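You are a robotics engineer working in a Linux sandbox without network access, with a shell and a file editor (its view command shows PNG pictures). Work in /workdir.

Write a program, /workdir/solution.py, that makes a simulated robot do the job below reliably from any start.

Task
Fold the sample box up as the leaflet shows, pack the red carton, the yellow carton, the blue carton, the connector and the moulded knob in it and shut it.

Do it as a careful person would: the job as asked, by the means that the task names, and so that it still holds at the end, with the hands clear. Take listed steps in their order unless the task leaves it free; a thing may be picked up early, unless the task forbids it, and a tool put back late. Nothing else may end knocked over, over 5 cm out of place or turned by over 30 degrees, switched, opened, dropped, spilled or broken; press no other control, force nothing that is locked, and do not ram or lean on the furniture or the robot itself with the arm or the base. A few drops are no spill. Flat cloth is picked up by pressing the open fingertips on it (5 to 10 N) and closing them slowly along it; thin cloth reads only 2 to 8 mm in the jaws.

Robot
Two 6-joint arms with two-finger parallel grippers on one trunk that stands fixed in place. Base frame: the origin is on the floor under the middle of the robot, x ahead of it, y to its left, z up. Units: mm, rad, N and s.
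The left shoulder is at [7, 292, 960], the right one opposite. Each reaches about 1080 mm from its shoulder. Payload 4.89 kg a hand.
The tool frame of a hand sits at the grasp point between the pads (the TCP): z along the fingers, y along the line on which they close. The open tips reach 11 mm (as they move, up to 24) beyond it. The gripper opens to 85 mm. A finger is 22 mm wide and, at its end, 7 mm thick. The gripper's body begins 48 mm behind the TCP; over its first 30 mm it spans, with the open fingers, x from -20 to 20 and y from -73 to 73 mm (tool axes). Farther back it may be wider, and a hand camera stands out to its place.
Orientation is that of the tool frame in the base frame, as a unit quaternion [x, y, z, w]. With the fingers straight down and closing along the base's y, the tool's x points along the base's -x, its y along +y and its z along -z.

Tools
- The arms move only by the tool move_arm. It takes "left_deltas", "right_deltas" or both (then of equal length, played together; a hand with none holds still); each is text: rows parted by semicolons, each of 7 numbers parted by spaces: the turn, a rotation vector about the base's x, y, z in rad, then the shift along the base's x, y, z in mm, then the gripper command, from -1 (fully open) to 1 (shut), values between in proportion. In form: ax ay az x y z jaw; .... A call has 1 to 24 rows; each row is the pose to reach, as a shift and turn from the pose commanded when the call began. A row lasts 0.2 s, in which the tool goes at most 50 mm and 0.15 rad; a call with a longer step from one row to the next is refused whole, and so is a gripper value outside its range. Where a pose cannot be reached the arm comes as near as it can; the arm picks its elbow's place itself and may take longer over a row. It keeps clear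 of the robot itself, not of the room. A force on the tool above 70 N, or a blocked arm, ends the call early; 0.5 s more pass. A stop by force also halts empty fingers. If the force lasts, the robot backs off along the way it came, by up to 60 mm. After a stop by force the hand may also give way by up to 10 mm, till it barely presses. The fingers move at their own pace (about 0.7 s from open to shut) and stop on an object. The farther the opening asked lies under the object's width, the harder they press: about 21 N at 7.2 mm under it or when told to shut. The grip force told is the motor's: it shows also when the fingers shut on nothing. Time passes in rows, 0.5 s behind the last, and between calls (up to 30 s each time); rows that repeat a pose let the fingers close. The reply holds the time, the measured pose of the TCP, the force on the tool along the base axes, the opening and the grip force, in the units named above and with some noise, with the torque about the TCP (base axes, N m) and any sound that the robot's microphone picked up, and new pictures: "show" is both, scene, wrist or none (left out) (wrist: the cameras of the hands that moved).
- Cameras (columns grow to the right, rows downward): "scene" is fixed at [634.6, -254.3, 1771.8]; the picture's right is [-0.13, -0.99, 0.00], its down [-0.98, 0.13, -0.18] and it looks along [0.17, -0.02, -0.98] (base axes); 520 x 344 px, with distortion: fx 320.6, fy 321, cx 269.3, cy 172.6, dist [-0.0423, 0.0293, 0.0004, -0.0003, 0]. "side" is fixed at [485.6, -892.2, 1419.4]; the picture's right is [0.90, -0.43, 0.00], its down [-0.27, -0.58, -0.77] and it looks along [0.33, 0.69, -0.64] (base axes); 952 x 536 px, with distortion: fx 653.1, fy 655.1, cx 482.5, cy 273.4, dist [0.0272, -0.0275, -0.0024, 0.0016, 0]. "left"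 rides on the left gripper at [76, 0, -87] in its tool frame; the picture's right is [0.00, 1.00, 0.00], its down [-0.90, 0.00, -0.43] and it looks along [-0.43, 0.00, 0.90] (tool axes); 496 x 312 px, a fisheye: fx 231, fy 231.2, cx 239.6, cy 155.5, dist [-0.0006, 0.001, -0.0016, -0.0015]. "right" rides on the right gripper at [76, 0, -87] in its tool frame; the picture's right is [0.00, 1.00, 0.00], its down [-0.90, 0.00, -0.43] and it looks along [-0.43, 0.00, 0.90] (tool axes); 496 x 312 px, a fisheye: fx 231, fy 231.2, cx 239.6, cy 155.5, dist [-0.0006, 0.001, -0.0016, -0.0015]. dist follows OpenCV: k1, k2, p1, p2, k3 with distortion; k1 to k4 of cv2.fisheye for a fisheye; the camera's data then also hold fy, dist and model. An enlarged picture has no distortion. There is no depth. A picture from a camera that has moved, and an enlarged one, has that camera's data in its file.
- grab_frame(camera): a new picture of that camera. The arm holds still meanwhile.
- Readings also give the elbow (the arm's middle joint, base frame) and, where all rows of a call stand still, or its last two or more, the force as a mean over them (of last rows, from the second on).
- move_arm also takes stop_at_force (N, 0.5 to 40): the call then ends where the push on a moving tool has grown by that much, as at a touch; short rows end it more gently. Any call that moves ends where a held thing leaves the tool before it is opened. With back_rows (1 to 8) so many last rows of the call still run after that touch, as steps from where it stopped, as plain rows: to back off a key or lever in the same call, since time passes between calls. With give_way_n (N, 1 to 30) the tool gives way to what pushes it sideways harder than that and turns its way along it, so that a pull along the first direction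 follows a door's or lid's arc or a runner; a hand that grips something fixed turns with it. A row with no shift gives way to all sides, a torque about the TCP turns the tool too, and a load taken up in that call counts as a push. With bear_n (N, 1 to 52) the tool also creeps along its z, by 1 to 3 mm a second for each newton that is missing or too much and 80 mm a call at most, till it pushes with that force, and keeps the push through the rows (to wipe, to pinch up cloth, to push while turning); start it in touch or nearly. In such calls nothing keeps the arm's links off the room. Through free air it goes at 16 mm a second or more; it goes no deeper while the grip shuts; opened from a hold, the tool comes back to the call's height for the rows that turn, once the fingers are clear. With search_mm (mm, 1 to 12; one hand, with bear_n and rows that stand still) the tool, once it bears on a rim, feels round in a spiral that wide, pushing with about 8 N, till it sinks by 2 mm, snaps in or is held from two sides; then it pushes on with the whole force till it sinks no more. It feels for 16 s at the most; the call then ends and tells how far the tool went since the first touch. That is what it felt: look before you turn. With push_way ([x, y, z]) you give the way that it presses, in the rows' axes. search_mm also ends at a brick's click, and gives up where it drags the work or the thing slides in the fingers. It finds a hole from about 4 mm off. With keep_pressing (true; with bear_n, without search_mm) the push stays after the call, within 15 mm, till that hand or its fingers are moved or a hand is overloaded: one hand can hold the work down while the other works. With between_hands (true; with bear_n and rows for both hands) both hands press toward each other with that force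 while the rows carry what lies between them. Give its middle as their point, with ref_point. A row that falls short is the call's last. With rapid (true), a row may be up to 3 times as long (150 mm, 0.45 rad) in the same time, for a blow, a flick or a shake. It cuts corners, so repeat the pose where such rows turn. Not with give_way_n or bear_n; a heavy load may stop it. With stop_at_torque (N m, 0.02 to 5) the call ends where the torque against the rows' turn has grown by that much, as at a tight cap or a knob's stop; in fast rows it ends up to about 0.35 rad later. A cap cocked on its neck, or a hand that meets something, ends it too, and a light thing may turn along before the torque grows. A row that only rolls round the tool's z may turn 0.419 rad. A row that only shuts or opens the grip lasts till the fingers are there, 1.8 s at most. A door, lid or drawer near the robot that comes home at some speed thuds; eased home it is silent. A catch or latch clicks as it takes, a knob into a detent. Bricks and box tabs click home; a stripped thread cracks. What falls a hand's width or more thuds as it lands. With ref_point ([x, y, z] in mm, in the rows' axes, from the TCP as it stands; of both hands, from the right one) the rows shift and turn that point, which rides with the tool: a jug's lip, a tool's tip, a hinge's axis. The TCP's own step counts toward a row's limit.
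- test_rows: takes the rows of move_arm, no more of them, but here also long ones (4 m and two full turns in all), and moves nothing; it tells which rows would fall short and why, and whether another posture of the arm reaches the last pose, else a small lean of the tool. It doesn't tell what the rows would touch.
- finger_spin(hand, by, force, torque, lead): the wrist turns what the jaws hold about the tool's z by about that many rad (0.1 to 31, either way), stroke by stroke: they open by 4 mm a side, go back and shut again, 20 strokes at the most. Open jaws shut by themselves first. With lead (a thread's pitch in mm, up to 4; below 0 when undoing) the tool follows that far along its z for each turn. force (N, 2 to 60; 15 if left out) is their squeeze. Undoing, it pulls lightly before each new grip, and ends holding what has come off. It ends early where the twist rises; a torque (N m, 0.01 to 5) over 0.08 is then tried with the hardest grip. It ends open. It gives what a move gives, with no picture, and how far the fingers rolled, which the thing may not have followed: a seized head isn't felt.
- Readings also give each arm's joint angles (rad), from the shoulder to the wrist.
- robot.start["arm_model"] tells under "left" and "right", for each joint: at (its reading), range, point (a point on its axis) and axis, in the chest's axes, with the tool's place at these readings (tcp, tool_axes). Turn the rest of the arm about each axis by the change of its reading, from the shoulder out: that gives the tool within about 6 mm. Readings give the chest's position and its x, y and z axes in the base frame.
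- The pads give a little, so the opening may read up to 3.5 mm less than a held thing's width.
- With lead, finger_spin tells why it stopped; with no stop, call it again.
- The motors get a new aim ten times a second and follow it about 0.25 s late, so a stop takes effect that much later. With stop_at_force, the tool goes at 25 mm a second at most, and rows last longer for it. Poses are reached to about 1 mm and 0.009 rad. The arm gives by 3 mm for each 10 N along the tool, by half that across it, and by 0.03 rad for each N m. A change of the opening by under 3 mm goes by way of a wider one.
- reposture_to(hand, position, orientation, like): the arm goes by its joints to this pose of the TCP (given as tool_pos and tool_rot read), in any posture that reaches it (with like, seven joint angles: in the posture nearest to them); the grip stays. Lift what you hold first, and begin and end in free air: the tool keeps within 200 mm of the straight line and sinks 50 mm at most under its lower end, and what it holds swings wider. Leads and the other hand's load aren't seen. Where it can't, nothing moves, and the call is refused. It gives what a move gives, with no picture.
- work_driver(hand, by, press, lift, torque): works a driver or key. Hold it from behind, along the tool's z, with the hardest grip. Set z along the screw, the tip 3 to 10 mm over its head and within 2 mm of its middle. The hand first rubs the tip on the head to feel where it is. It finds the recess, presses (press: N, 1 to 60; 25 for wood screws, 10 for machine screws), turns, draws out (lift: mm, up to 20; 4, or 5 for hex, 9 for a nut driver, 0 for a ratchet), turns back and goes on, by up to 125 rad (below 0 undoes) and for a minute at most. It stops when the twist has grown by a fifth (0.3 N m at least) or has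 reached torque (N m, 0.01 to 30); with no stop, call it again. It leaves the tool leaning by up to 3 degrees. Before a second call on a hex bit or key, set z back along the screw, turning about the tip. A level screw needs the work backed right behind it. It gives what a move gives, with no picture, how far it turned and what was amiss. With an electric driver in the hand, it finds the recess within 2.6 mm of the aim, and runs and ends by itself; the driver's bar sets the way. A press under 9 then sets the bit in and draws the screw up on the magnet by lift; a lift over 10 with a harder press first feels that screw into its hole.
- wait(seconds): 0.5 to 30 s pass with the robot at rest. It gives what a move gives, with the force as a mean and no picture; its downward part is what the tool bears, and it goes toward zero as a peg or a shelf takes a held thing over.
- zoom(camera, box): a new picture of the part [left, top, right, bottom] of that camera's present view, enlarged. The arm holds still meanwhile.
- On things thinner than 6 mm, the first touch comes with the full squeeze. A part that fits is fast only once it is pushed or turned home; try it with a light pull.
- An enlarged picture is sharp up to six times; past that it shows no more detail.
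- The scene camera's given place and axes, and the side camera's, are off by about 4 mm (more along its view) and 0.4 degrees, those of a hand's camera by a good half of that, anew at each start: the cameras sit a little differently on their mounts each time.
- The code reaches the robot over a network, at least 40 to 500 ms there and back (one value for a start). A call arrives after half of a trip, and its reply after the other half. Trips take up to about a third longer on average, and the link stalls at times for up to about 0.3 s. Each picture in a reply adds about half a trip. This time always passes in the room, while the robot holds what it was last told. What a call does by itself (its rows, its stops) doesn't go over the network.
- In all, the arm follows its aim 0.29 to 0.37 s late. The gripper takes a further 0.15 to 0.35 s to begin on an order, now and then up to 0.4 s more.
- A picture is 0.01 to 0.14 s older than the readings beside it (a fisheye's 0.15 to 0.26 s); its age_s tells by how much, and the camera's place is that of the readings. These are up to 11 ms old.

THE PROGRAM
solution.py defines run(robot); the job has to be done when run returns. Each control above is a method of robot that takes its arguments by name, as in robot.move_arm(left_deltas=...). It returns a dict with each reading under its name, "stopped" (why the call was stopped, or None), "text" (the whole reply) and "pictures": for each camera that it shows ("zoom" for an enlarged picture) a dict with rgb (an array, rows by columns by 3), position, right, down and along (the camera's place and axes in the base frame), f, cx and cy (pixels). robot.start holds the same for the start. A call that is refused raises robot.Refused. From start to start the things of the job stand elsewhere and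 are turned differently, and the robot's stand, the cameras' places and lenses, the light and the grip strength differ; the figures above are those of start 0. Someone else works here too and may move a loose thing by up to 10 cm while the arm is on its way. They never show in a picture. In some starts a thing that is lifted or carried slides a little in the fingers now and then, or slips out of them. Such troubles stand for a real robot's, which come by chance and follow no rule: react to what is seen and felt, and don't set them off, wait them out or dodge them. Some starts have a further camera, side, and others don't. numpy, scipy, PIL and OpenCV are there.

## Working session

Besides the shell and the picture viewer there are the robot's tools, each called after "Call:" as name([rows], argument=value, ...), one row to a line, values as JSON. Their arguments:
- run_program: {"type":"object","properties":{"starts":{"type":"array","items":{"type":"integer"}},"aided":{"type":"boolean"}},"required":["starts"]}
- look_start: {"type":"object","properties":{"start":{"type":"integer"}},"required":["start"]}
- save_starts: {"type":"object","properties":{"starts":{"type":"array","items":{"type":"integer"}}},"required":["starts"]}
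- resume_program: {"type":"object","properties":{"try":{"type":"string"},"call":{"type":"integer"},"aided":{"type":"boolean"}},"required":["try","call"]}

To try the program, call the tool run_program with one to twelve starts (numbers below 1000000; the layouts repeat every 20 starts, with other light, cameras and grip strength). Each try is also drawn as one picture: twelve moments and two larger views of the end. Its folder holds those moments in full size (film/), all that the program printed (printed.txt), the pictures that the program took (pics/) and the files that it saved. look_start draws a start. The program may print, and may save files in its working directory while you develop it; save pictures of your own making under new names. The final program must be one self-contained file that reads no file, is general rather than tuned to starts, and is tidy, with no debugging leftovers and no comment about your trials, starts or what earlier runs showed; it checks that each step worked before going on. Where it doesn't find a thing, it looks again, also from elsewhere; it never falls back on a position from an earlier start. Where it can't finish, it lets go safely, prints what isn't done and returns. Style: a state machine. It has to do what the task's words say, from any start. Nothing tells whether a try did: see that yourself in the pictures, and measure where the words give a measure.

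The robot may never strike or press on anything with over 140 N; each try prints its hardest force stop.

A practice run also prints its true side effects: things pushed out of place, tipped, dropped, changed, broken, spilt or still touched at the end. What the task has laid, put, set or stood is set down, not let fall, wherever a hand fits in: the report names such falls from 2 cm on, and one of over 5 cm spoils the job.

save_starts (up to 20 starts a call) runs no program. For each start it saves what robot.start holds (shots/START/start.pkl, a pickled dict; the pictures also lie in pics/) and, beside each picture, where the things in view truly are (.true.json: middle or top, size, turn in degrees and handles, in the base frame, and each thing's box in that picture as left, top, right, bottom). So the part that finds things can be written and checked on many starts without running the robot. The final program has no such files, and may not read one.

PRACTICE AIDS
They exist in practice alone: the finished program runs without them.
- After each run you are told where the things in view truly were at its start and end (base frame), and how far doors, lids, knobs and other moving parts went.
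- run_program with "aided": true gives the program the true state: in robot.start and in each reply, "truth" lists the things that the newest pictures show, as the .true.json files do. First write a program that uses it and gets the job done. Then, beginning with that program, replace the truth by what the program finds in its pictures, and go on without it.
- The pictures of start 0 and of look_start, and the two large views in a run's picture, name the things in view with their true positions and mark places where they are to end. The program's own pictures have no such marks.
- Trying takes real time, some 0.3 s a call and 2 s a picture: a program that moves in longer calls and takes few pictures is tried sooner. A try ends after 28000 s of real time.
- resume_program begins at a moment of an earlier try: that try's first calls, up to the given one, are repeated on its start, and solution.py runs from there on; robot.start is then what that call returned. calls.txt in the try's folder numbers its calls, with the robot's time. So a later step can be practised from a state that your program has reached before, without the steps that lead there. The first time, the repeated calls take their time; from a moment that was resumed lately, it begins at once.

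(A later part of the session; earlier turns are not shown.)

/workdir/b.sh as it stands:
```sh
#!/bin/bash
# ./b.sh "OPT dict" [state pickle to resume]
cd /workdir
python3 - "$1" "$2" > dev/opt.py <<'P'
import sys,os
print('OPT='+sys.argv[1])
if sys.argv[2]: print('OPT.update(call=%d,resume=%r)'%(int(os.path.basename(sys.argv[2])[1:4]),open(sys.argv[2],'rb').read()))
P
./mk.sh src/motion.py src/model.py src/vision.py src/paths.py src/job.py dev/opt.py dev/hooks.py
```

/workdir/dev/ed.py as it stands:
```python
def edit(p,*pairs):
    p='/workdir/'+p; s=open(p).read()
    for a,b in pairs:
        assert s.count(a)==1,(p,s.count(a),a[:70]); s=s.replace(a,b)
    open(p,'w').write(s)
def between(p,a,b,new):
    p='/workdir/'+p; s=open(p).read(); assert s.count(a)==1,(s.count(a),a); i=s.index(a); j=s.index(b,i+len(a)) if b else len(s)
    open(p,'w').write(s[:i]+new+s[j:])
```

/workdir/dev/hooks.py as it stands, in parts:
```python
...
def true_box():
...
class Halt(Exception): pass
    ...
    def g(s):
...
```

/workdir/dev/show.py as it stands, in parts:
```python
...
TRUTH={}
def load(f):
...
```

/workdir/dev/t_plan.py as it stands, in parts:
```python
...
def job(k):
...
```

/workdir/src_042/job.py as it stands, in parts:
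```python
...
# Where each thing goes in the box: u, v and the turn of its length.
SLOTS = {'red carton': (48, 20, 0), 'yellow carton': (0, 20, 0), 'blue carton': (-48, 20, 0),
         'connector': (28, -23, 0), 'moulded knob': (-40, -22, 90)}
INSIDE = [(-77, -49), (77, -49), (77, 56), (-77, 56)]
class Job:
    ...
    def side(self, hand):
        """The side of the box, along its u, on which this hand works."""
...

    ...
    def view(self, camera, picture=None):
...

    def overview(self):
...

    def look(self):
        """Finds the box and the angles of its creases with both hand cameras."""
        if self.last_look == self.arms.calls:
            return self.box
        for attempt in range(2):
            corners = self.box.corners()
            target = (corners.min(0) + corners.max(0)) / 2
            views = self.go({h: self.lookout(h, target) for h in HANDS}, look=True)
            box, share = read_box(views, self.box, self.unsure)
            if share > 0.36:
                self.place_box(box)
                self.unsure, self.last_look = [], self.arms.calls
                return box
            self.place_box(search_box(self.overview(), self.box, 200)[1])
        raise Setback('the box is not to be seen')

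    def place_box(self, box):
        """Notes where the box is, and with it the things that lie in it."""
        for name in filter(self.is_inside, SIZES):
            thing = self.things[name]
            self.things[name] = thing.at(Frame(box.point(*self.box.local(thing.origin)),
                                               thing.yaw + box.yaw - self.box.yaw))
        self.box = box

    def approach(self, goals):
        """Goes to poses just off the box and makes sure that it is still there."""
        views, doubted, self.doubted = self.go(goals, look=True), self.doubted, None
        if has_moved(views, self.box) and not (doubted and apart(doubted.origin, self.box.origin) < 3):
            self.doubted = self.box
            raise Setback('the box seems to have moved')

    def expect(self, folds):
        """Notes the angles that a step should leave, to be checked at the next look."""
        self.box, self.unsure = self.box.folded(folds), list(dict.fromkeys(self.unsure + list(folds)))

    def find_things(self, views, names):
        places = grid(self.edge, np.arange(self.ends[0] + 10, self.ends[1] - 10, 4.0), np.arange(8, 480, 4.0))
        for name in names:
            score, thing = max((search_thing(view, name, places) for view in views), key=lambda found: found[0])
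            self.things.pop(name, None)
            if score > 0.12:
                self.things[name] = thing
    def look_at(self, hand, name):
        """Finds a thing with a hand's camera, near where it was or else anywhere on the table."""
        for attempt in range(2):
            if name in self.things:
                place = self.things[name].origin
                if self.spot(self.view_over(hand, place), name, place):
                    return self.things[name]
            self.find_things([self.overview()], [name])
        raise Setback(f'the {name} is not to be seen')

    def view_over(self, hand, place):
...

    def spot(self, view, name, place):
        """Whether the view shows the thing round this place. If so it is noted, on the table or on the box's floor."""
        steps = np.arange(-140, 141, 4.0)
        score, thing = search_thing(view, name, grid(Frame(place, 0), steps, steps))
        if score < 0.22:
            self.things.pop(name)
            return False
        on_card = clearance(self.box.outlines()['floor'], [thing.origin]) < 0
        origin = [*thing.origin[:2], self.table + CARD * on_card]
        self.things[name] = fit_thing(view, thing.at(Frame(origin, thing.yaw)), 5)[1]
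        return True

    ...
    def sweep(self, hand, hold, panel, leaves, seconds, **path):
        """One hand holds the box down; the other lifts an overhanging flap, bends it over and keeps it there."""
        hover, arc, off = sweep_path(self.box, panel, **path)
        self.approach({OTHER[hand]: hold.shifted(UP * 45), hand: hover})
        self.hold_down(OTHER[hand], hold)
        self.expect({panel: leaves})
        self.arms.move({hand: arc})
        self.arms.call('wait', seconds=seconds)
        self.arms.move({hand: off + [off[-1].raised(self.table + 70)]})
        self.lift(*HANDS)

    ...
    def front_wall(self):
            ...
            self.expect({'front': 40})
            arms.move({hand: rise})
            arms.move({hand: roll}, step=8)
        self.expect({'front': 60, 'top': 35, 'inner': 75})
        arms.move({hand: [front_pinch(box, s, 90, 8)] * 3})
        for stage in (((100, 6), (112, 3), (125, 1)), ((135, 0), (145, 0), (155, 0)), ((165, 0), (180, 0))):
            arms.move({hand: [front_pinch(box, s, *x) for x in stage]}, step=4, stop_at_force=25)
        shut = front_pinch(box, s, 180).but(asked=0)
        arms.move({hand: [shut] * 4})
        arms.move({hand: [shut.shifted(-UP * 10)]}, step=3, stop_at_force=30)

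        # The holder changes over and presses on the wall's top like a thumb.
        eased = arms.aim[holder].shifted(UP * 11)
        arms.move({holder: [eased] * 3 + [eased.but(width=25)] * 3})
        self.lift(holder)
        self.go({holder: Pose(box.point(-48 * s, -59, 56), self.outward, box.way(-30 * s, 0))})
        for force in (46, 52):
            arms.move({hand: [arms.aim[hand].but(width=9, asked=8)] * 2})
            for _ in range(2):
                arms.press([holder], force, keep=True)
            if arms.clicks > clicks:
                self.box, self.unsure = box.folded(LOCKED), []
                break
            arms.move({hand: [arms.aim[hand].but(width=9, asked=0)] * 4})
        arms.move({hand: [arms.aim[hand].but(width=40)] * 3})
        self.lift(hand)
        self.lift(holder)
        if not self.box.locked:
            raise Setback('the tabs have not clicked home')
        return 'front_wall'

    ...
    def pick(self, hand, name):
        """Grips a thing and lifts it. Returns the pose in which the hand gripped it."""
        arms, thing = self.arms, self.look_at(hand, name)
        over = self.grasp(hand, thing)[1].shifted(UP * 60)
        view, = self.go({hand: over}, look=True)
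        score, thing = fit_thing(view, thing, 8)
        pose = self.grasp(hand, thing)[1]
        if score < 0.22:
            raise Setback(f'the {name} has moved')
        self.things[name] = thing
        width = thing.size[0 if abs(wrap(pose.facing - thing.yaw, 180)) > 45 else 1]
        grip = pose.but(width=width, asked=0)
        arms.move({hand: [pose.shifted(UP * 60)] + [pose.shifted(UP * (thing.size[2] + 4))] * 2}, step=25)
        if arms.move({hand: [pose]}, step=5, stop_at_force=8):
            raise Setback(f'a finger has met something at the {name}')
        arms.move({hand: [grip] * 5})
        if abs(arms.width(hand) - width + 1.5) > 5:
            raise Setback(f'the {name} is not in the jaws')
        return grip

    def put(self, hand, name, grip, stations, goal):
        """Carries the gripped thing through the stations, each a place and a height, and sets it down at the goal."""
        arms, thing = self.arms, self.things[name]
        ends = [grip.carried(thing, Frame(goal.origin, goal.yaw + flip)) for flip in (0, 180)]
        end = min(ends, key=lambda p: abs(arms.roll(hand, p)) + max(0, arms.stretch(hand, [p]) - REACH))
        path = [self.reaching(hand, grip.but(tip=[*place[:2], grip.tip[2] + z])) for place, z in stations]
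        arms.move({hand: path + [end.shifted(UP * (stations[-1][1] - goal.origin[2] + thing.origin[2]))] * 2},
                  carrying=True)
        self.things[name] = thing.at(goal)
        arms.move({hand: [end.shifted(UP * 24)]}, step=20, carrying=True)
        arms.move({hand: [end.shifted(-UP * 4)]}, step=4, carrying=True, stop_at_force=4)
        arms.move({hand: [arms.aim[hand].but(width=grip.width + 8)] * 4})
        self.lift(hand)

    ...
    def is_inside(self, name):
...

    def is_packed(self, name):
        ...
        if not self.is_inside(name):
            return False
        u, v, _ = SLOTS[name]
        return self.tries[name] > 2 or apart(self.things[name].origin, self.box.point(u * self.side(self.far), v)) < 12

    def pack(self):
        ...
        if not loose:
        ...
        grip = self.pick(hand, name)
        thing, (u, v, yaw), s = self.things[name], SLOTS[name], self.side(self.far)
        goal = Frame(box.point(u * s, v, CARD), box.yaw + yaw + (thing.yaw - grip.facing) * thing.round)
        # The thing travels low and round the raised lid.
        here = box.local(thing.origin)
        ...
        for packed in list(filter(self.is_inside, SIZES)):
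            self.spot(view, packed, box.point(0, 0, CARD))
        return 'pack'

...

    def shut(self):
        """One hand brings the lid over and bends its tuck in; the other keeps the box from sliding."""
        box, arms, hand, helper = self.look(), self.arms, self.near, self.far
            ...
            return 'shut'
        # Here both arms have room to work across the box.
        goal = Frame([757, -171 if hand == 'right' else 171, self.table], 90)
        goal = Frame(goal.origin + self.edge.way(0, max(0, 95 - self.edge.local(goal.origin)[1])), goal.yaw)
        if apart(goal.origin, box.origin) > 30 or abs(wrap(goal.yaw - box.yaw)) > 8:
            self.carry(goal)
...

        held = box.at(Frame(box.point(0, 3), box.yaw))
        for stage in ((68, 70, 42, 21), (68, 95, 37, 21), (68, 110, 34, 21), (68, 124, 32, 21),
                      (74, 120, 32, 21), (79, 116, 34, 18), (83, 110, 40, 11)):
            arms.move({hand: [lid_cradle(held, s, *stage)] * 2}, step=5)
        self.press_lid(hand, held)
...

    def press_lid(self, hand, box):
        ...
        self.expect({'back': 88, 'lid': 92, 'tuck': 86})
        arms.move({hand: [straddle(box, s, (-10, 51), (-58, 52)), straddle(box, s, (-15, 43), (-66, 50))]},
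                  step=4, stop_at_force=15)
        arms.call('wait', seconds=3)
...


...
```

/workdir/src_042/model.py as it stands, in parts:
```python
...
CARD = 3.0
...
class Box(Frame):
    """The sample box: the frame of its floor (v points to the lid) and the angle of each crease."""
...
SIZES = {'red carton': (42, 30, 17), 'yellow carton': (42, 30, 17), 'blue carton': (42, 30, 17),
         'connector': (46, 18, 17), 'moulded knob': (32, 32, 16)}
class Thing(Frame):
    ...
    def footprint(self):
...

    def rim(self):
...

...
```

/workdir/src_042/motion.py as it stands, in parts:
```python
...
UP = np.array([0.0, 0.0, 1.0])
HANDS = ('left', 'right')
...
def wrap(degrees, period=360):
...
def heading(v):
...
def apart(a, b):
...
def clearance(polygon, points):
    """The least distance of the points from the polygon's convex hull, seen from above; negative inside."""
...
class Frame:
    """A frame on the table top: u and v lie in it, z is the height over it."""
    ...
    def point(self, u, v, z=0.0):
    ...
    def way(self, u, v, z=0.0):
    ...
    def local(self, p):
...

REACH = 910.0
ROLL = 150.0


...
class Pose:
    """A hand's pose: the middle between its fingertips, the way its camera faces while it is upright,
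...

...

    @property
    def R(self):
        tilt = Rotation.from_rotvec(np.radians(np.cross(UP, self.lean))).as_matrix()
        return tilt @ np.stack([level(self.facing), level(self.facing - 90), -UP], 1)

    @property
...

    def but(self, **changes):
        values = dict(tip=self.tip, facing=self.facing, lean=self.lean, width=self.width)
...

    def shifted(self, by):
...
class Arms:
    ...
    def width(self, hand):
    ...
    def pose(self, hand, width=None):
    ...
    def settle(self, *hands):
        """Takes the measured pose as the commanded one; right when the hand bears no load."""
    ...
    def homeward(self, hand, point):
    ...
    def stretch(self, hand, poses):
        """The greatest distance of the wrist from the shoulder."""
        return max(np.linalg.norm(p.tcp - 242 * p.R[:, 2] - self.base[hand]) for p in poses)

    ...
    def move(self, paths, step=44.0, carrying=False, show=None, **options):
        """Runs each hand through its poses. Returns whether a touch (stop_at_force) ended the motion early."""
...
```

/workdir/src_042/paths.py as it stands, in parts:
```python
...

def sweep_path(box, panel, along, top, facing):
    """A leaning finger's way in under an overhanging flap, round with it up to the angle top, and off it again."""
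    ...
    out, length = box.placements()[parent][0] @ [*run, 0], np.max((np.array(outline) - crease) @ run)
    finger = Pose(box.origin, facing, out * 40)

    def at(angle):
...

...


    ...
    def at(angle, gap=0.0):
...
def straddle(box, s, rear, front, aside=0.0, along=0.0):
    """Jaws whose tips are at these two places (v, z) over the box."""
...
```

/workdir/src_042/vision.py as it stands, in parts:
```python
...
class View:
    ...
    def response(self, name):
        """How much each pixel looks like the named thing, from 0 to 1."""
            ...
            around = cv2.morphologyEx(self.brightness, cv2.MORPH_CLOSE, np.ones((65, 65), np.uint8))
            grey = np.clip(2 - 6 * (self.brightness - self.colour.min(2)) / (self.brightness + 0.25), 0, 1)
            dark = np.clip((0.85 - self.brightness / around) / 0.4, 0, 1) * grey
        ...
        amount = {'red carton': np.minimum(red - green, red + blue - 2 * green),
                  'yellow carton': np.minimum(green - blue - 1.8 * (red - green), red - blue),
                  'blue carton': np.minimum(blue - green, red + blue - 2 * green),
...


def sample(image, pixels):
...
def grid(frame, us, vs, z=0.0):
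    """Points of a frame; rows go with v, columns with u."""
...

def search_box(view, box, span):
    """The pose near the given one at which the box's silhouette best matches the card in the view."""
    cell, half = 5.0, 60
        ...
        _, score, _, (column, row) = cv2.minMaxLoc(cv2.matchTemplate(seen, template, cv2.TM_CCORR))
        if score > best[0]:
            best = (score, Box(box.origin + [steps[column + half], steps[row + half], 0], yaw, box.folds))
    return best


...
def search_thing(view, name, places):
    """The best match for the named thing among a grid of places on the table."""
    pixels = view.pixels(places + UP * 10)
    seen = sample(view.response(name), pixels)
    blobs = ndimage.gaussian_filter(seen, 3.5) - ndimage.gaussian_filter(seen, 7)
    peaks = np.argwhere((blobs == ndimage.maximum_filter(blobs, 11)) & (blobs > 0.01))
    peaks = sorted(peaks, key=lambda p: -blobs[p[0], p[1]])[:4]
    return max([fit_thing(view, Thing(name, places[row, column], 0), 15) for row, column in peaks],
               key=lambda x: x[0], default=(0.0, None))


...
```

View /workdir/pics/show.png

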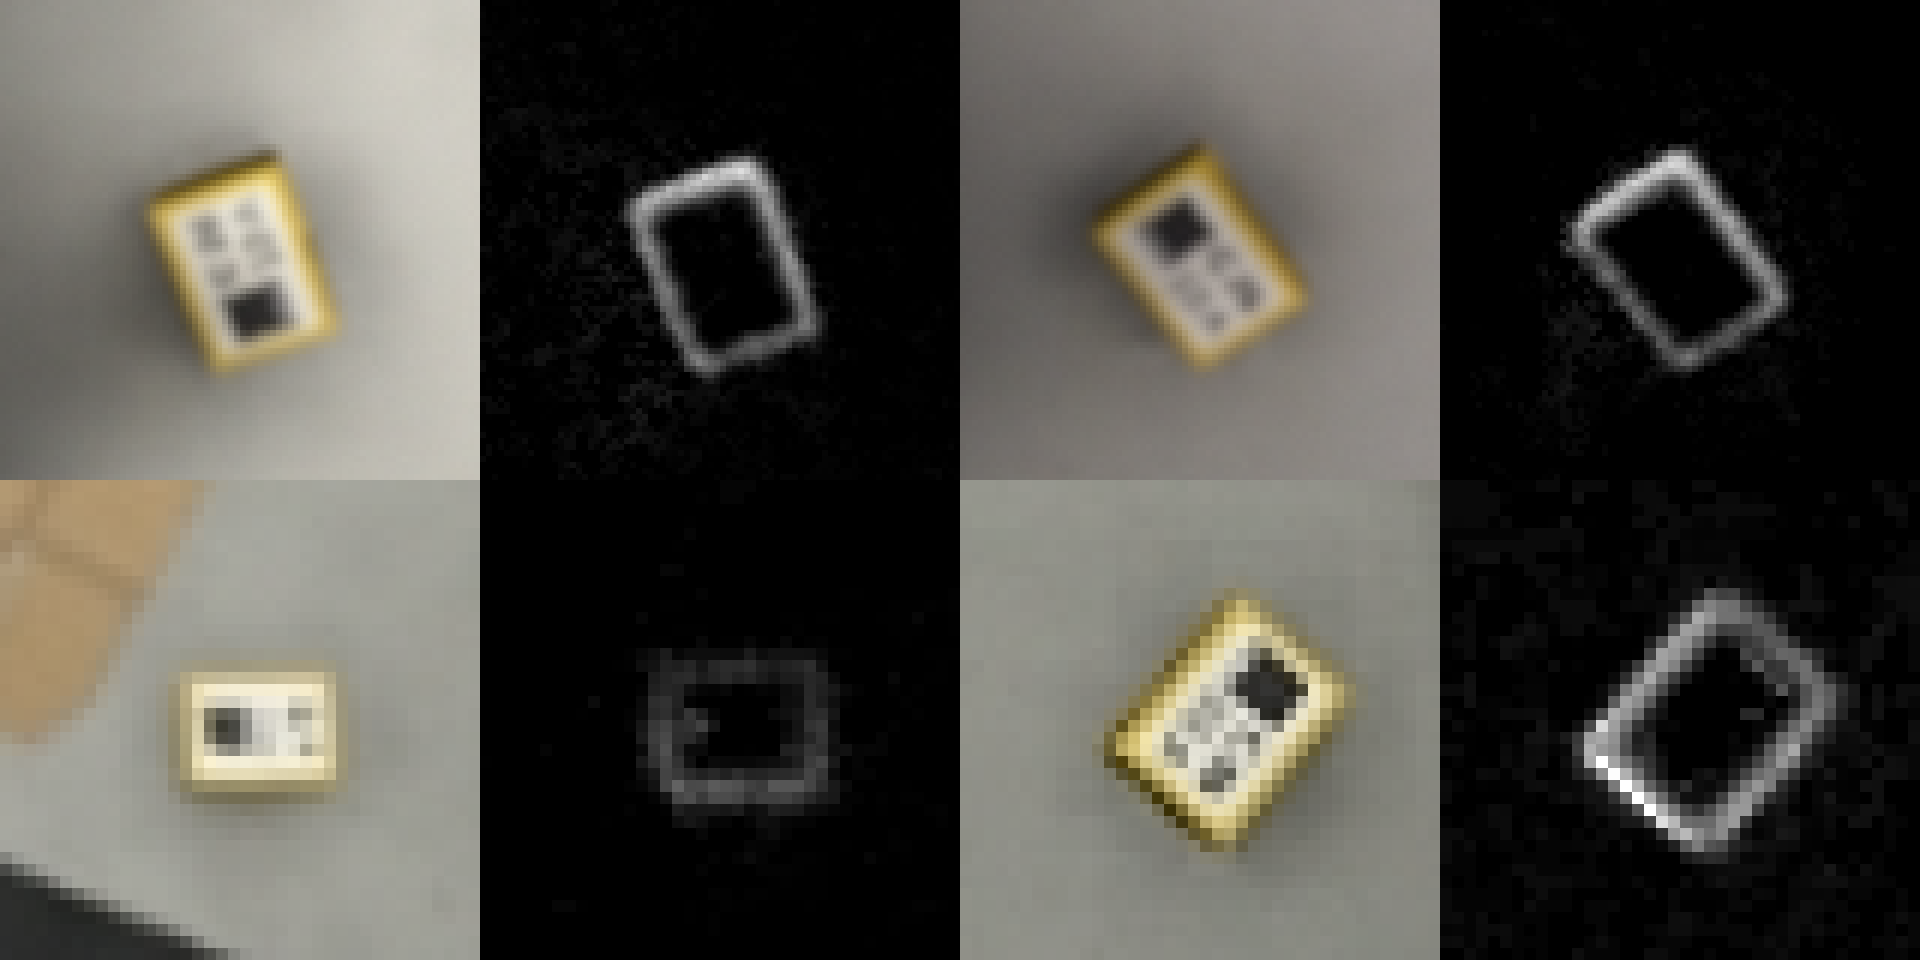

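```bash
cd /workdir && cat > /tmp/e1.py <<'E'
exec(open('/workdir/dev/ed.py').read())
edit('src/vision.py',
("""'yellow carton': np.minimum(green - blue - 1.8 * (red - green), red - blue),""",
 """'yellow carton': 1.5 * np.minimum(green - blue - 1.8 * (red - green), red - blue),"""),
("""    seen = sample(view.response(name), pixels)
    blobs""","""    seen = sample(view.response(name), pixels)
    if 'carton' in name:
        # A label covers all but the rim of a carton's top.
        seen = ndimage.grey_closing(seen, 7)
    blobs"""),
("np.clip(2 - 6 * (self.brightness","np.clip(2 - 8 * (self.brightness"),
("""def search_box(view, box, span):
    \"\"\"The pose near the given one at which the box's silhouette best matches the card in the view.\"\"\"""",
 """def search_box(view, box, span, trust=0.0):
    \"\"\"The pose near the given one at which the box's silhouette best matches the card in the view;
    trust is what half a turn from the given pose costs.\"\"\""""),
("""        if score > best[0]:
            best = (score, Box""","""        score -= trust * abs(wrap(yaw - box.yaw)) / 180
        if score > best[0]:
            best = (score, Box"""))
E
python3 /tmp/e1.py; for n in yellow knob red blue conn; do echo == $n; python3 dev/t_things.py 042 $n | grep -v '^fit' ; done
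cat > /tmp/t5.py <<'E'
import sys; sys.path.insert(0,'/workdir/dev')
from show import *
for r in sorted(glob.glob('/workdir/runs/042_*')):
    fs=sorted(glob.glob(r+'/v*_fit.pkl'))
    if len(fs)<15: continue
    d,j,_=load(fs[-1]); B=true_box(); s=-1 if B.way(1,0)[1]<0 else 1
    print(r[-8:],*['%s %s %.0f'%(n[:3],(B.local([*TRUTH[n]['centre'][:2],0])[:2]*[s,1]-SLOTS[n][:2]),wrap(TRUTH[n]['yaw']-B.yaw,180)) for n in SIZES])
E
python3 /tmp/t5.py
```

```text
== yellow
wide scene 42 41 41 43 37 24 41 30 26!5(18:005) 50!4(19:005) 18!6(8:005) 46
wide hand 31!6(102:006) 56 6!84(103:006) 70 7!231(105:006) 57 10!65(11:006) 54 18!8(12:006) 66 20!14(13:006) 50 31!4(16:006) 37 19!34(17:006) 63 4!172(18:006) 6!532(18:007) 5!21(19:006) 52 23!8(8:006) 49 6!66(9:006) 32
near 62 62 55 48 49 68 60 62 56 67 61
near in 65 65 69 64 74 71 72 74 65 63 64 70 63 63 65 65 56 65 68 62 58 66 63 66 73 76 73 73 69 65 67 63 63 63 62 61 58 63 61 60 80 76 80 79
== knob
wide scene 93 95 91 90 96 89 90 91 88 86 92 93
wide hand 87 25!498(102:016) 83 20!431(103:016) 56 35!664(105:016) 20!84(11:015) 16!527(11:016) 82 16!464(12:016) 38!235(13:015) 20!460(13:016) 87 17!396(16:016) 84 22!385(17:016) 79 83 77 16!457(19:016) 70 21!416(8:016) 18!487(9:015) 23!530(9:016)
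near 78 75 74 76 71 62 53 73 71 76 75 81
near in 45 48 42!6(11:105) 47 44 48 42 46 46 47!4(8:103) 52
== red
wide scene 50 50 55 43 48 37 48 45 38 55!4(19:002) 53!4(8:002) 67
wide hand 23!26(102:003) 7!636(102:004) 12 50 5!315(105:003) 7!467(105:004) 29 75 7!60(12:003) 44 5!40(13:003) 50 6!123(16:003) 45 5!104(17:003) 76 5!231(18:003) 56 14!145(19:003) 68 4!43(8:003) 68 4!93(9:003) 64
near 66 65 69 49 60 68 74 70 65 62 65
near in 75 75 74 75 74 73 79 79 78 79 75 68 67 71 75 63 62 64 62 64 61 65 68 66 66 70 77 78 77 78 74 75 78 75 75 69 76 75 75 73 67 66 67 65 66 73 72 72 73 72 76 74 72 70 73
== blue
wide scene 31 36 25 30 23 30 43 23 19!4(18:008) 49 20 36
wide hand 16!10(102:009) 46 6!296(103:009) 46 8!156(105:009) 8!425(105:010) 7!43(11:009) 10!205(11:010) 5!58(12:009) 38 6!266(13:009) 34 6!204(16:009) 47 34 45 6!61(18:009) 19!20(18:010) 6!77(19:009) 49 17!12(8:009) 48 8!202(9:009) 50
near 47 53 44 37 37 36 51 50 42 44 45
near in 61 59 63 64 64 65 61 63 65 55 55 57 59 59 61 54 55 58 61 63 64 59 57 62 60 60 62 56 58 60 59 57 59
== conn
wide scene 52 53 48 46 48 39 51 57 34 59 50 66
wide hand 53 3!57(102:013) 15!34(103:012) 3!186(103:013) 42 4!303(105:013) 56 8!465(11:013) 0!999(12:012) 4!150(12:013) 39 5!184(13:013) 15!18(16:012) 4!144(16:013) 63 5!91(17:013) 25 4!300(18:013) 58 0!999(19:013) 50 4!149(8:013) 56 4!89(9:013)
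near 43 46 46 35 40 37 54 38 47 51 52 50
near in 45 42 52 51 41!5(11:091) 43!5(11:103) 44 44!4(12:101) 48 46 43 44 47 49 45!4(18:089) 45 46 47!4(19:101) 45 47 53 55
start103 red [-2.4  1.8] -2 yel [-5.3 -0.1] 0 blu [ 0.7 -1.8] 1 con [-1.6  1.5] 0 mou [-0.6 -0.7] 68
start105 red [-2. -1.] -1 yel [1. 1.] 0 blu [0. 1.] 0 con [-1. -1.] 0 mou [1. 1.] -40
_start11 red [-7. -1.] 0 yel [-2.  0.] 0 blu [ 0. -3.] 0 con [1. 0.] 0 mou [-2. -4.] 4
_start12 red [1. 0.] 0 yel [-3. -3.] -1 blu [-1. -2.] 1 con [ 1. -2.] 0 mou [-1. -2.] -84
_start13 red [-1.  0.] 0 yel [-1. -1.] 0 blu [ 1. -0.] -1 con [0. 1.] 0 mou [-1. -0.] -18
_start16 red [-2.  1.] -1 yel [-0.  0.] 0 blu [-1. -0.] 0 con [-2.  0.] 0 mou [ 2. -0.] 45
_start17 red [0. 0.] 0 yel [-0. -1.] 0 blu [-10.   1.] -1 con [ 0. -1.] 0 mou [ 0. -1.] 36
_start18 red [-2.  1.] -1 yel [-1.  0.] 0 blu [-2.  1.] -1 con [1. 0.] 0 mou [1. 1.] 32
_start19 red [4. 1.] 1 yel [-0.  1.] 1 blu [ 0. -0.] 0 con [ 0. -2.] 1 mou [ 1. -1.] 68
2_start8 red [-3. -1.] -1 yel [2. 0.] 0 blu [ 0. -2.] 0 con [-2. -2.] -1 mou [ 0. -2.] -37
2_start9 red [-1.  0.] 0 yel [-4. -2.] 0 blu [-3. -1.] 0 con [-1. -1.] 0 mou [ 0. -1.] 77
```

```bash
cd /workdir && cat > /tmp/e2.py <<'E'
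exec(open('/workdir/dev/ed.py').read())
edit('src/motion.py',
("REACH = 910.0\nROLL = 150.0\n","# The wrist's greatest distance from the shoulder, and its least from the shoulder's axis.\nREACH, CLOSEST = 910.0, 295.0\n"),
("""    def but(self, **changes):""","""    @property
    def wrist(self):
        return self.tcp - 242 * self.R[:, 2]

    def but(self, **changes):"""),
("np.linalg.norm(p.tcp - 242 * p.R[:, 2] - self.base[hand])","np.linalg.norm(p.wrist - self.base[hand])"))
edit('src/paths.py',
("def sweep_path(box, panel, along, top, facing):","def sweep_path(box, panel, along, top, facing, aside):"),
("finger = Pose(box.origin, facing, out * 40)","finger = Pose(box.origin, facing, out * 40 + aside)"))
edit('src/job.py',
("search_box(self.overview(), self.box, 200)[1]","search_box(self.overview(), self.box, 200, trust=0.12)[1]"),
("""        hover, arc, off = sweep_path(self.box, panel, **path)
""","""        for degrees in range(0, 21, 2):
            hover, arc, off = sweep_path(self.box, panel, aside=self.edge.way(0, degrees), **path)
            if min(apart(pose.wrist, self.arms.base[hand]) for pose in arc) > CLOSEST:
                break
"""),
("""                place = self.things[name].origin
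                if self.spot(self.view_over(hand, place), name, place):
""","""                place, steps = self.things[name].origin, np.arange(-140, 141, 4.0)
                if self.spot(self.view_over(hand, place), name, grid(Frame(place, 0), steps, steps)):
"""),
("""    def spot(self, view, name, place):
        \"\"\"Whether the view shows the thing round this place. If so it is noted, on the table or on the box's floor.\"\"\"
        steps = np.arange(-140, 141, 4.0)
        score, thing = search_thing(view, name, grid(Frame(place, 0), steps, steps))
""","""    def spot(self, view, name, places):
        \"\"\"Whether the view shows the thing among the places. If so it is noted, on the table or on the box's floor.\"\"\"
        score, thing = search_thing(view, name, places)
"""),
("""        arms.move({hand: [shut] * 4})
        arms.move({hand: [shut.shifted(-UP * 10)]}, step=3, stop_at_force=30)
""","""        arms.move({hand: [shut] * 4})
        # Where the tabs drag on the floor, a lower grip has more leverage.
        for lower in (3, 6):
            if arms.width(hand) > 9.9:
                loose = shut.but(width=arms.width(hand) + 4)
                arms.move({hand: [loose] * 2 + [loose.shifted(-UP * lower)] + [shut.shifted(-UP * lower)] * 4})
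"""),
("""        for force in (46, 52):
""","""        for force in (46, 52, 52):
"""),
("""            arms.move({hand: [arms.aim[hand].but(width=9, asked=0)] * 4})
""","""            arms.move({holder: [arms.aim[holder].shifted(UP * 20)] * 2})
            arms.move({hand: [arms.aim[hand].but(width=15)] * 2 + [arms.aim[hand].but(width=9, asked=0)] * 4})
"""),
("""        arms.move({hand: [pose.shifted(UP * 60)] + [pose.shifted(UP * (thing.size[2] + 4))] * 2}, step=25)
""","""        arms.move({hand: [pose.shifted(UP * 60)] + [pose.shifted(UP * (thing.size[2] + 4))] * 2}, step=25)
        arms.settle(hand)
"""),
("""        arms.move({hand: [end.shifted(UP * 24)]}, step=20, carrying=True)
""","""        arms.move({hand: [end.shifted(UP * 24)] * 2}, step=20, carrying=True)
        arms.settle(hand)
"""),
("""        u, v, _ = SLOTS[name]
        return self.tries[name] > 2 or apart(self.things[name].origin, self.box.point(u * self.side(self.far), v)) < 12
""","""        thing = self.things[name]
        return self.tries[name] > 2 or self.margin(thing) > 0 and apart(thing.origin, self.slot(name).origin) < 12

    def margin(self, thing):
        \"\"\"How well a thing in the box keeps out of the way of the lid's flaps.\"\"\"
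        return min(-clearance(INSIDE, [corner]) for corner in self.box.local(thing.footprint()))

    def slot(self, name, shift=0.0):
        u, v, yaw = SLOTS[name]
        return Frame(self.box.point(u * self.side(self.far) + shift, v, CARD), self.box.yaw + yaw)

    def free_slot(self, name):
        \"\"\"The thing's place in the box, shifted as far as its neighbours there need.\"\"\"
        neighbours = [thing.rim() for other, thing in self.things.items() if other != name and self.is_inside(other)]

        def cost(shift):
            thing = self.things[name].at(self.slot(name, shift))
            room = min([self.margin(thing) + 2] + [clearance(thing.footprint(), rim) for rim in neighbours])
            return abs(shift) + 5 * max(0, 6 - room)

        return self.slot(name, min(range(-8, 9), key=cost))
"""),
("""        thing, (u, v, yaw), s = self.things[name], SLOTS[name], self.side(self.far)
        goal = Frame(box.point(u * s, v, CARD), box.yaw + yaw + (thing.yaw - grip.facing) * thing.round)
""","""        thing, slot = self.things[name], self.free_slot(name)
        goal = Frame(slot.origin, slot.yaw + (thing.yaw - grip.facing) * thing.round)
"""),
("""            self.spot(view, packed, box.point(0, 0, CARD))
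""","""            self.spot(view, packed, grid(box, np.arange(-88, 89, 4.0), np.arange(-64, 65, 4.0), CARD))
"""),
("""        # Here both arms have room to work across the box.
        goal = Frame([757, -171 if hand == 'right' else 171, self.table], 90)
        goal = Frame(goal.origin + self.edge.way(0, max(0, 95 - self.edge.local(goal.origin)[1])), goal.yaw)
""","""        goal = self.shutting_place()
"""),
("""    def shut(self):
""","""    def shutting_place(self):
        \"\"\"Where both arms have room to work across the box, and the helper's wrist stays within the table's end.\"\"\"
        left = 1 if self.near == 'left' else -1
        along, distance, _ = self.edge.local([757, 171 * left, 0])
        place = self.edge.point(np.clip(along, self.ends[0] + 335 * (left < 0), self.ends[1] - 335 * (left > 0)),
                                max(distance, 95))
        return Frame(place, heading(self.arms.homeward(self.near, place)) - 90 + 20 * left)

    def shut(self):
"""),
("""        held = box.at(Frame(box.point(0, 3), box.yaw))
        for stage in ((68, 70, 42, 21), (68, 95, 37, 21), (68, 110, 34, 21), (68, 124, 32, 21),
                      (74, 120, 32, 21), (79, 116, 34, 18), (83, 110, 40, 11)):
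""","""        # Bending the tuck pushes the box back against the helper.
        arms.settle(*HANDS)
        held = box.at(Frame(box.point(0, box.local(arms.aim[helper].tip)[1] - 75), box.yaw))
        for stage in ((68, 70, 42, 21), (68, 95, 37, 21), (68, 110, 34, 21), (68, 122, 32, 21),
                      (74, 119, 32, 21), (79, 115, 34, 18), (83, 110, 40, 11)):
"""),
("""straddle(box, s, (-15, 43), (-66, 50))]},
                  step=4, stop_at_force=15)""","""straddle(box, s, (-15, 41), (-66, 49))]},
                  step=4, stop_at_force=12)"""),
("""SLOTS = {'red carton': (48, 20, 0), 'yellow carton': (0, 20, 0), 'blue carton': (-48, 20, 0),""",
 """SLOTS = {'red carton': (49, 20, 0), 'yellow carton': (0, 20, 0), 'blue carton': (-49, 20, 0),"""))
E
python3 /tmp/e2.py && grep -n ROLL src/*.py; cat > /tmp/t6.py <<'E'
import sys; sys.path.insert(0,'/workdir/dev')
from t_plan import *
for k in (0,2,9,4,12):
    j=job(k); g=j.shutting_place(); print(k,j.near,g.origin,g.yaw,j.edge.local(g.origin))
j=job(2); j.box=Box(j.edge.point(-4,10),j.edge.yaw)
for d in range(0,21,2):
    h,arc,off=sweep_path(j.box,('side',-1),-47,147,j.outward,j.edge.way(0,d)); print(d,min(apart(p.wrist,j.arms.base['left']) for p in arc),arc[0].tip,arc[-1].tip)
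E
python3 /tmp/t6.py
```

```text
0 right [ 757. -232.  740.] 85.08941979293371 [-19. 167.   0.]
2 left [639.6 327.7 740. ] 100.94306206283875 [19. 95.  0.]
9 right [ 757. -232.  740.] 85.09338381687274 [-19. 119.   0.]
4 right [ 757. -281.  740.] 81.2719819715303 [-19. 172.   0.]
12 right [ 757. -218.  740.] 86.18724948407919 [-19. 163.   0.]
0 253.96408073431806 [429.7 350.9 707.5] [485.3 295.4 759.4]
2 261.1735729887217 [429.7 350.9 707.5] [485.2 295.5 759.7]
4 268.48964986268425 [429.7 350.9 707.5] [485.  295.6 760. ]
6 275.89359897223767 [429.7 350.9 707.1] [484.9 295.8 760.3]
8 283.36733116867936 [429.7 350.9 706.8] [484.8 295.9 760.6]
10 290.89337542404525 [429.7 350.9 707.3] [484.6 296.1 760.9]
12 298.45486753768796 [429.7 350.9 707. ] [484.5 296.2 761.2]
14 306.03553487445015 [429.7 350.9 706.7] [484.4 296.3 761.5]
16 313.6196788342549 [429.7 350.9 706.5] [484.2 296.5 761.8]
18 321.1921563309552 [429.7 350.9 706.3] [484.1 296.6 762.1]
20 328.7383612168629 [429.7 350.9 707. ] [484.  296.7 762.4]
```

```bash
cd /workdir && cat > /tmp/e3.py <<'E'
exec(open('/workdir/dev/ed.py').read())
edit('src/job.py',
("""        place = self.edge.point(np.clip(along, self.ends[0] + 335 * (left < 0), self.ends[1] - 335 * (left > 0)),
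                                max(distance, 95))
""","""        place = self.edge.point(min(along, self.ends[1] - 335), max(distance, 95))
"""),("and the helper's wrist stays within the table's end.","and their wrists stay within the table's right end."))
E
python3 /tmp/e3.py && python3 /tmp/t6.py | head -5 && ./b.sh "dict(setbacks=6)"
```

```text
0 right [ 757. -171.  740.] 89.65434487669427 [-80. 167.   0.]
2 left [639.6 327.7 740. ] 100.94306206283875 [19. 95.  0.]
9 right [ 757. -171.  740.] 89.65640629229267 [-80. 119.   0.]
4 right [ 757. -171.  740.] 89.65434487669427 [-129.  172.    0.]
12 right [ 757. -171.  740.] 89.68350532187992 [-66. 163.   0.]
```

Call:
run_program(starts=[202,222,200,201,203,204,205,206,207,209,210,217])

```text
start 202: the program ran to its end; ended at 461 s after 147 calls; force stops 0; side effects: none; picture: runs/044_start202/film.png
truly, at the start (base frame, mm): sample box middle [653.0, 363.0, 741.0], turned -25.0 degrees; red carton middle [876.0, 150.0, 748.0], turned -112.0 degrees; sample box inside top [654.0, 365.0, 743.0], turned -25.0 degrees; yellow carton middle [916.0, 305.0, 748.0], turned -161.0 degrees; blue carton middle [835.0, 339.0, 748.0], turned 31.0 degrees; connector middle [505.0, 520.0, 748.0], turned -82.0 degrees; moulded knob middle [565.0, 613.0, 748.0], turned 91.0 degrees; sample box inner wall middle [598.0, 243.0, 741.0], turned to -0.0 degrees (shut 90.0, open 0.0); sample box left side middle [556.0, 409.0, 741.0], turned to 0.0 degrees (shut 90.0, open 0.0); sample box left back ear middle [592.0, 485.0, 741.0], turned to 0.0 degrees (shut 90.0, open 0.0); sample box wall top middle [608.0, 265.0, 741.0], turned to -0.0 degrees (shut 90.0, open 0.0); sample box left front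 ear middle [520.0, 330.0, 741.0], turned to -0.0 degrees (shut 90.0, open 0.0); sample box front wall middle [618.0, 286.0, 741.0], turned to -0.0 degrees (shut 90.0, open 0.0); sample box left lid wing middle [636.0, 556.0, 741.0], turned to 0.0 degrees (shut 90.0, open 0.0); sample box right front ear middle [714.0, 240.0, 741.0], turned to -0.0 degrees (shut 90.0, open 0.0); sample box back wall middle [689.0, 440.0, 741.0], turned to -0.0 degrees (shut 90.0, open 0.0)
truly, at the end (base frame, mm): sample box middle [630.0, 366.0, 742.0], turned 135.0 degrees; red carton middle [876.0, 150.0, 748.0], turned -112.0 degrees; sample box inside top [629.0, 365.0, 743.0], turned 135.0 degrees; yellow carton middle [916.0, 305.0, 748.0], turned -161.0 degrees; blue carton middle [835.0, 339.0, 748.0], turned 31.0 degrees; connector middle [505.0, 520.0, 748.0], turned -82.0 degrees; moulded knob middle [565.0, 613.0, 748.0], turned 91.0 degrees; sample box wall top middle [674.0, 409.0, 783.0], turned to 83.0 degrees (shut 90.0, open 0.0); sample box right side middle [569.0, 428.0, 762.0], turned to 88.9 degrees (shut 90.0, open 0.0); sample box right front ear middle [630.0, 452.0, 762.0], turned to 89.5 degrees (shut 90.0, open 0.0); sample box left lid wing middle [570.0, 190.0, 756.0], turned to 89.1 degrees (shut 90.0, open 0.0); sample box inner wall middle [671.0, 406.0, 763.0], turned to 95.9 degrees (shut 90.0, open 0.0); sample box front wall middle [676.0, 411.0, 762.0], turned to 89.3 degrees (shut 90.0, open 0.0); sample box right back ear middle [539.0, 366.0, 762.0], turned to 79.5 degrees (shut 90.0, open 0.0); sample box left front ear middle [717.0, 365.0, 762.0], turned to 89.5 degrees (shut 90.0, open 0.0); sample box left back ear middle [630.0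, 275.0, 762.0], turned to 81.4 degrees (shut 90.0, open 0.0)
truly, parts that move: sample box inner wall turns from 90 (shut) to 0 (open) degrees: -0 at the start, -0 to 124.4 on the way, 95.9 at the end; sample box left side turns from 90 (shut) to 0 (open) degrees: 0 at the start, -0.1 to 138.5 on the way, 88.9 at the end; sample box left back ear turns from 90 (shut) to 0 (open) degrees: 0 at the start, -8.8 to 144.3 on the way, 81.4 at the end; sample box wall top turns from 90 (shut) to 0 (open) degrees: -0 at the start, -0 to 89.3 on the way, 83 at the end; sample box left front ear turns from 90 (shut) to 0 (open) degrees: -0 at the start, -8.8 to 138.9 on the way, 89.5 at the end; sample box front wall turns from 90 (shut) to 0 (open) degrees: -0 at the start, -0 to 91.3 on the way, 89.3 at the end; sample box left lid wing turns from 90 (shut) to 0 (open) degrees: 0 at the start, 0 to 153.2 on the way, 89.1 at the end; sample box right front ear turns from 90 (shut) to 0 (open) degrees: -0 at the start, -6.3 to 139.2 on the way, 89.5 at the end
Trouble in raising the back wall: stopped in row 4 (right hand): the arm was blocked (forearm on something outside); the commanded pose is now the measured one
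Trouble in letting go: stopped in row 2 (right hand): the arm was blocked; the commanded pose is now the measured one
Trouble in raising the back wall: stopped in row 3 (right hand): the arm was blocked; the commanded pose is now the measured one
Trouble in letting go: stopped in row 3 (right hand): the arm was blocked (forearm on something outside); the commanded pose is now the measured one
Trouble in raising the back wall: stopped in row 3 (right hand): the arm was blocked; the commanded pose is now the measured one
Trouble in letting go: stopped in row 3 (right hand): the arm was blocked; the commanded pose is now the measured one
Trouble in raising the back wall: stopped in row 3 (right hand): the arm was blocked; the commanded pose is now the measured one
Trouble in raising the back wall: stopped in row 4 (right hand): the arm was blocked (forearm on something outside); the commanded pose is now the measured one
Trouble in letting go: stopped in row 3 (right hand): the arm was blocked; the commanded pose is now the measured one
Trouble in raising the back wall: stopped in row 3 (right hand): the arm was blocked; the commanded pose is now the measured one
Trouble in letting go: stopped in row 3 (right hand): the arm was blocked; the commanded pose is now the measured one
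Not done: raising the back wall, packing the things, shutting the lid.

start 222: the program ran to its end; ended at 389 s after 143 calls; force stops 0; side effects: none; picture: runs/044_start222/film.png
truly, at the start (base frame, mm): sample box middle [653.0, 363.0, 741.0], turned -25.0 degrees; red carton middle [876.0, 150.0, 748.0], turned -112.0 degrees; sample box inside top [654.0, 365.0, 743.0], turned -25.0 degrees; yellow carton middle [916.0, 305.0, 748.0], turned -161.0 degrees; blue carton middle [835.0, 339.0, 748.0], turned 31.0 degrees; connector middle [505.0, 520.0, 748.0], turned -82.0 degrees; moulded knob middle [565.0, 613.0, 748.0], turned 91.0 degrees; sample box left back ear middle [592.0, 485.0, 741.0], turned to 0.0 degrees (shut 90.0, open 0.0); sample box left side middle [556.0, 409.0, 741.0], turned to 0.0 degrees (shut 90.0, open 0.0); sample box left lid wing middle [636.0, 556.0, 741.0], turned to 0.0 degrees (shut 90.0, open 0.0); sample box inner wall middle [598.0, 243.0, 741.0], turned to -0.0 degrees (shut 90.0, open 0.0); sample box left front ear middle [520.0, 330.0, 741.0], turned to -0.0 degrees (shut 90.0, open 0.0); sample box wall top middle [608.0, 265.0, 741.0], turned to -0.0 degrees (shut 90.0, open 0.0); sample box back wall middle [689.0, 440.0, 741.0], turned to -0.0 degrees (shut 90.0, open 0.0); sample box right front ear middle [714.0, 240.0, 741.0], turned to -0.0 degrees (shut 90.0, open 0.0); sample box lid middle [723.0, 512.0, 741.0], turned to -0.0 degrees (shut 90.0, open 0.0)
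truly, at the end (base frame, mm): sample box middle [638.0, 361.0, 741.0], turned 135.0 degrees; red carton middle [876.0, 150.0, 748.0], turned -112.0 degrees; sample box inside top [636.0, 360.0, 743.0], turned 135.0 degrees; yellow carton middle [916.0, 305.0, 748.0], turned -161.0 degrees; blue carton middle [835.0, 339.0, 748.0], turned 31.0 degrees; connector middle [505.0, 520.0, 748.0], turned -82.0 degrees; moulded knob middle [565.0, 613.0, 748.0], turned 91.0 degrees; sample box wall top middle [681.0, 404.0, 783.0], turned to 83.1 degrees (shut 90.0, open 0.0); sample box right front ear middle [638.0, 447.0, 762.0], turned to 89.5 degrees (shut 90.0, open 0.0); sample box right side middle [576.0, 422.0, 762.0], turned to 88.9 degrees (shut 90.0, open 0.0); sample box left lid wing middle [577.0, 185.0, 757.0], turned to 89.0 degrees (shut 90.0, open 0.0); sample box inner wall middle [678.0, 401.0, 763.0], turned to 95.8 degrees (shut 90.0, open 0.0); sample box front wall middle [683.0, 406.0, 762.0], turned to 89.3 degrees (shut 90.0, open 0.0); sample box right back ear middle [545.0, 360.0, 762.0], turned to 76.7 degrees (shut 90.0, open 0.0); sample box left front ear middle [724.0, 360.0, 762.0], turned to 89.5 degrees (shut 90.0, open 0.0); sample box left side middle [699.0, 299.0, 762.0], turned to 89.0 degrees (shut 90.0, open 0.0)
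truly, parts that move: sample box left back ear turns from 90 (shut) to 0 (open) degrees: 0 at the start, -9.2 to 145.8 on the way, 80.9 at the end; sample box left side turns from 90 (shut) to 0 (open) degrees: 0 at the start, -0.1 to 138.6 on the way, 89 at the end; sample box left lid wing turns from 90 (shut) to 0 (open) degrees: 0 at the start, 0 to 154.2 on the way, 89 at the end; sample box inner wall turns from 90 (shut) to 0 (open) degrees: -0 at the start, -0 to 123.8 on the way, 95.8 at the end; sample box left front ear turns from 90 (shut) to 0 (open) degrees: -0 at the start, -9.2 to 137.4 on the way, 89.5 at the end; sample box wall top turns from 90 (shut) to 0 (open) degrees: -0 at the start, -0 to 89.4 on the way, 83.1 at the end; sample box back wall turns from 90 (shut) to 0 (open) degrees: -0 at the start, -0.2 to 0.7 on the way, 0 at the end; sample box right front ear turns from 90 (shut) to 0 (open) degrees: -0 at the start, -4.1 to 141 on the way, 89.5 at the end
Trouble in raising the back wall: stopped in row 4 (right hand): the arm was blocked (forearm on something outside); the commanded pose is now the measured one
Trouble in letting go: stopped in row 3 (right hand): the arm was blocked; the commanded pose is now the measured one
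Trouble in raising the back wall: stopped in row 6 (right hand): the arm was blocked; the commanded pose is now the measured one
Trouble in letting go: stopped in row 2 (right hand): the arm was blocked; the commanded pose is now the measured one
Trouble in raising the back wall: stopped in row 4 (right hand): the arm was blocked (forearm on something outside); the commanded pose is now the measured one
Trouble in letting go: stopped in row 3 (right hand): the arm was blocked; the commanded pose is now the measured one
Trouble in raising the back wall: stopped in row 3 (right hand): the arm was blocked; the commanded pose is now the measured one
Trouble in letting go: stopped in row 3 (right hand): the arm was blocked; the commanded pose is now the measured one
Trouble in raising the back wall: stopped in row 3 (right hand): the arm was blocked; the commanded pose is now the measured one
Trouble in letting go: stopped in row 3 (right hand): the arm was blocked; the commanded pose is now the measured one
Trouble in raising the back wall: stopped in row 3 (right hand): the arm was blocked; the commanded pose is now the measured one
Not done: raising the back wall, packing the things, shutting the lid.

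start 200: the program ran to its end; ended at 618 s after 223 calls; force stops 0; side effects: none; picture: runs/044_start200/film.png
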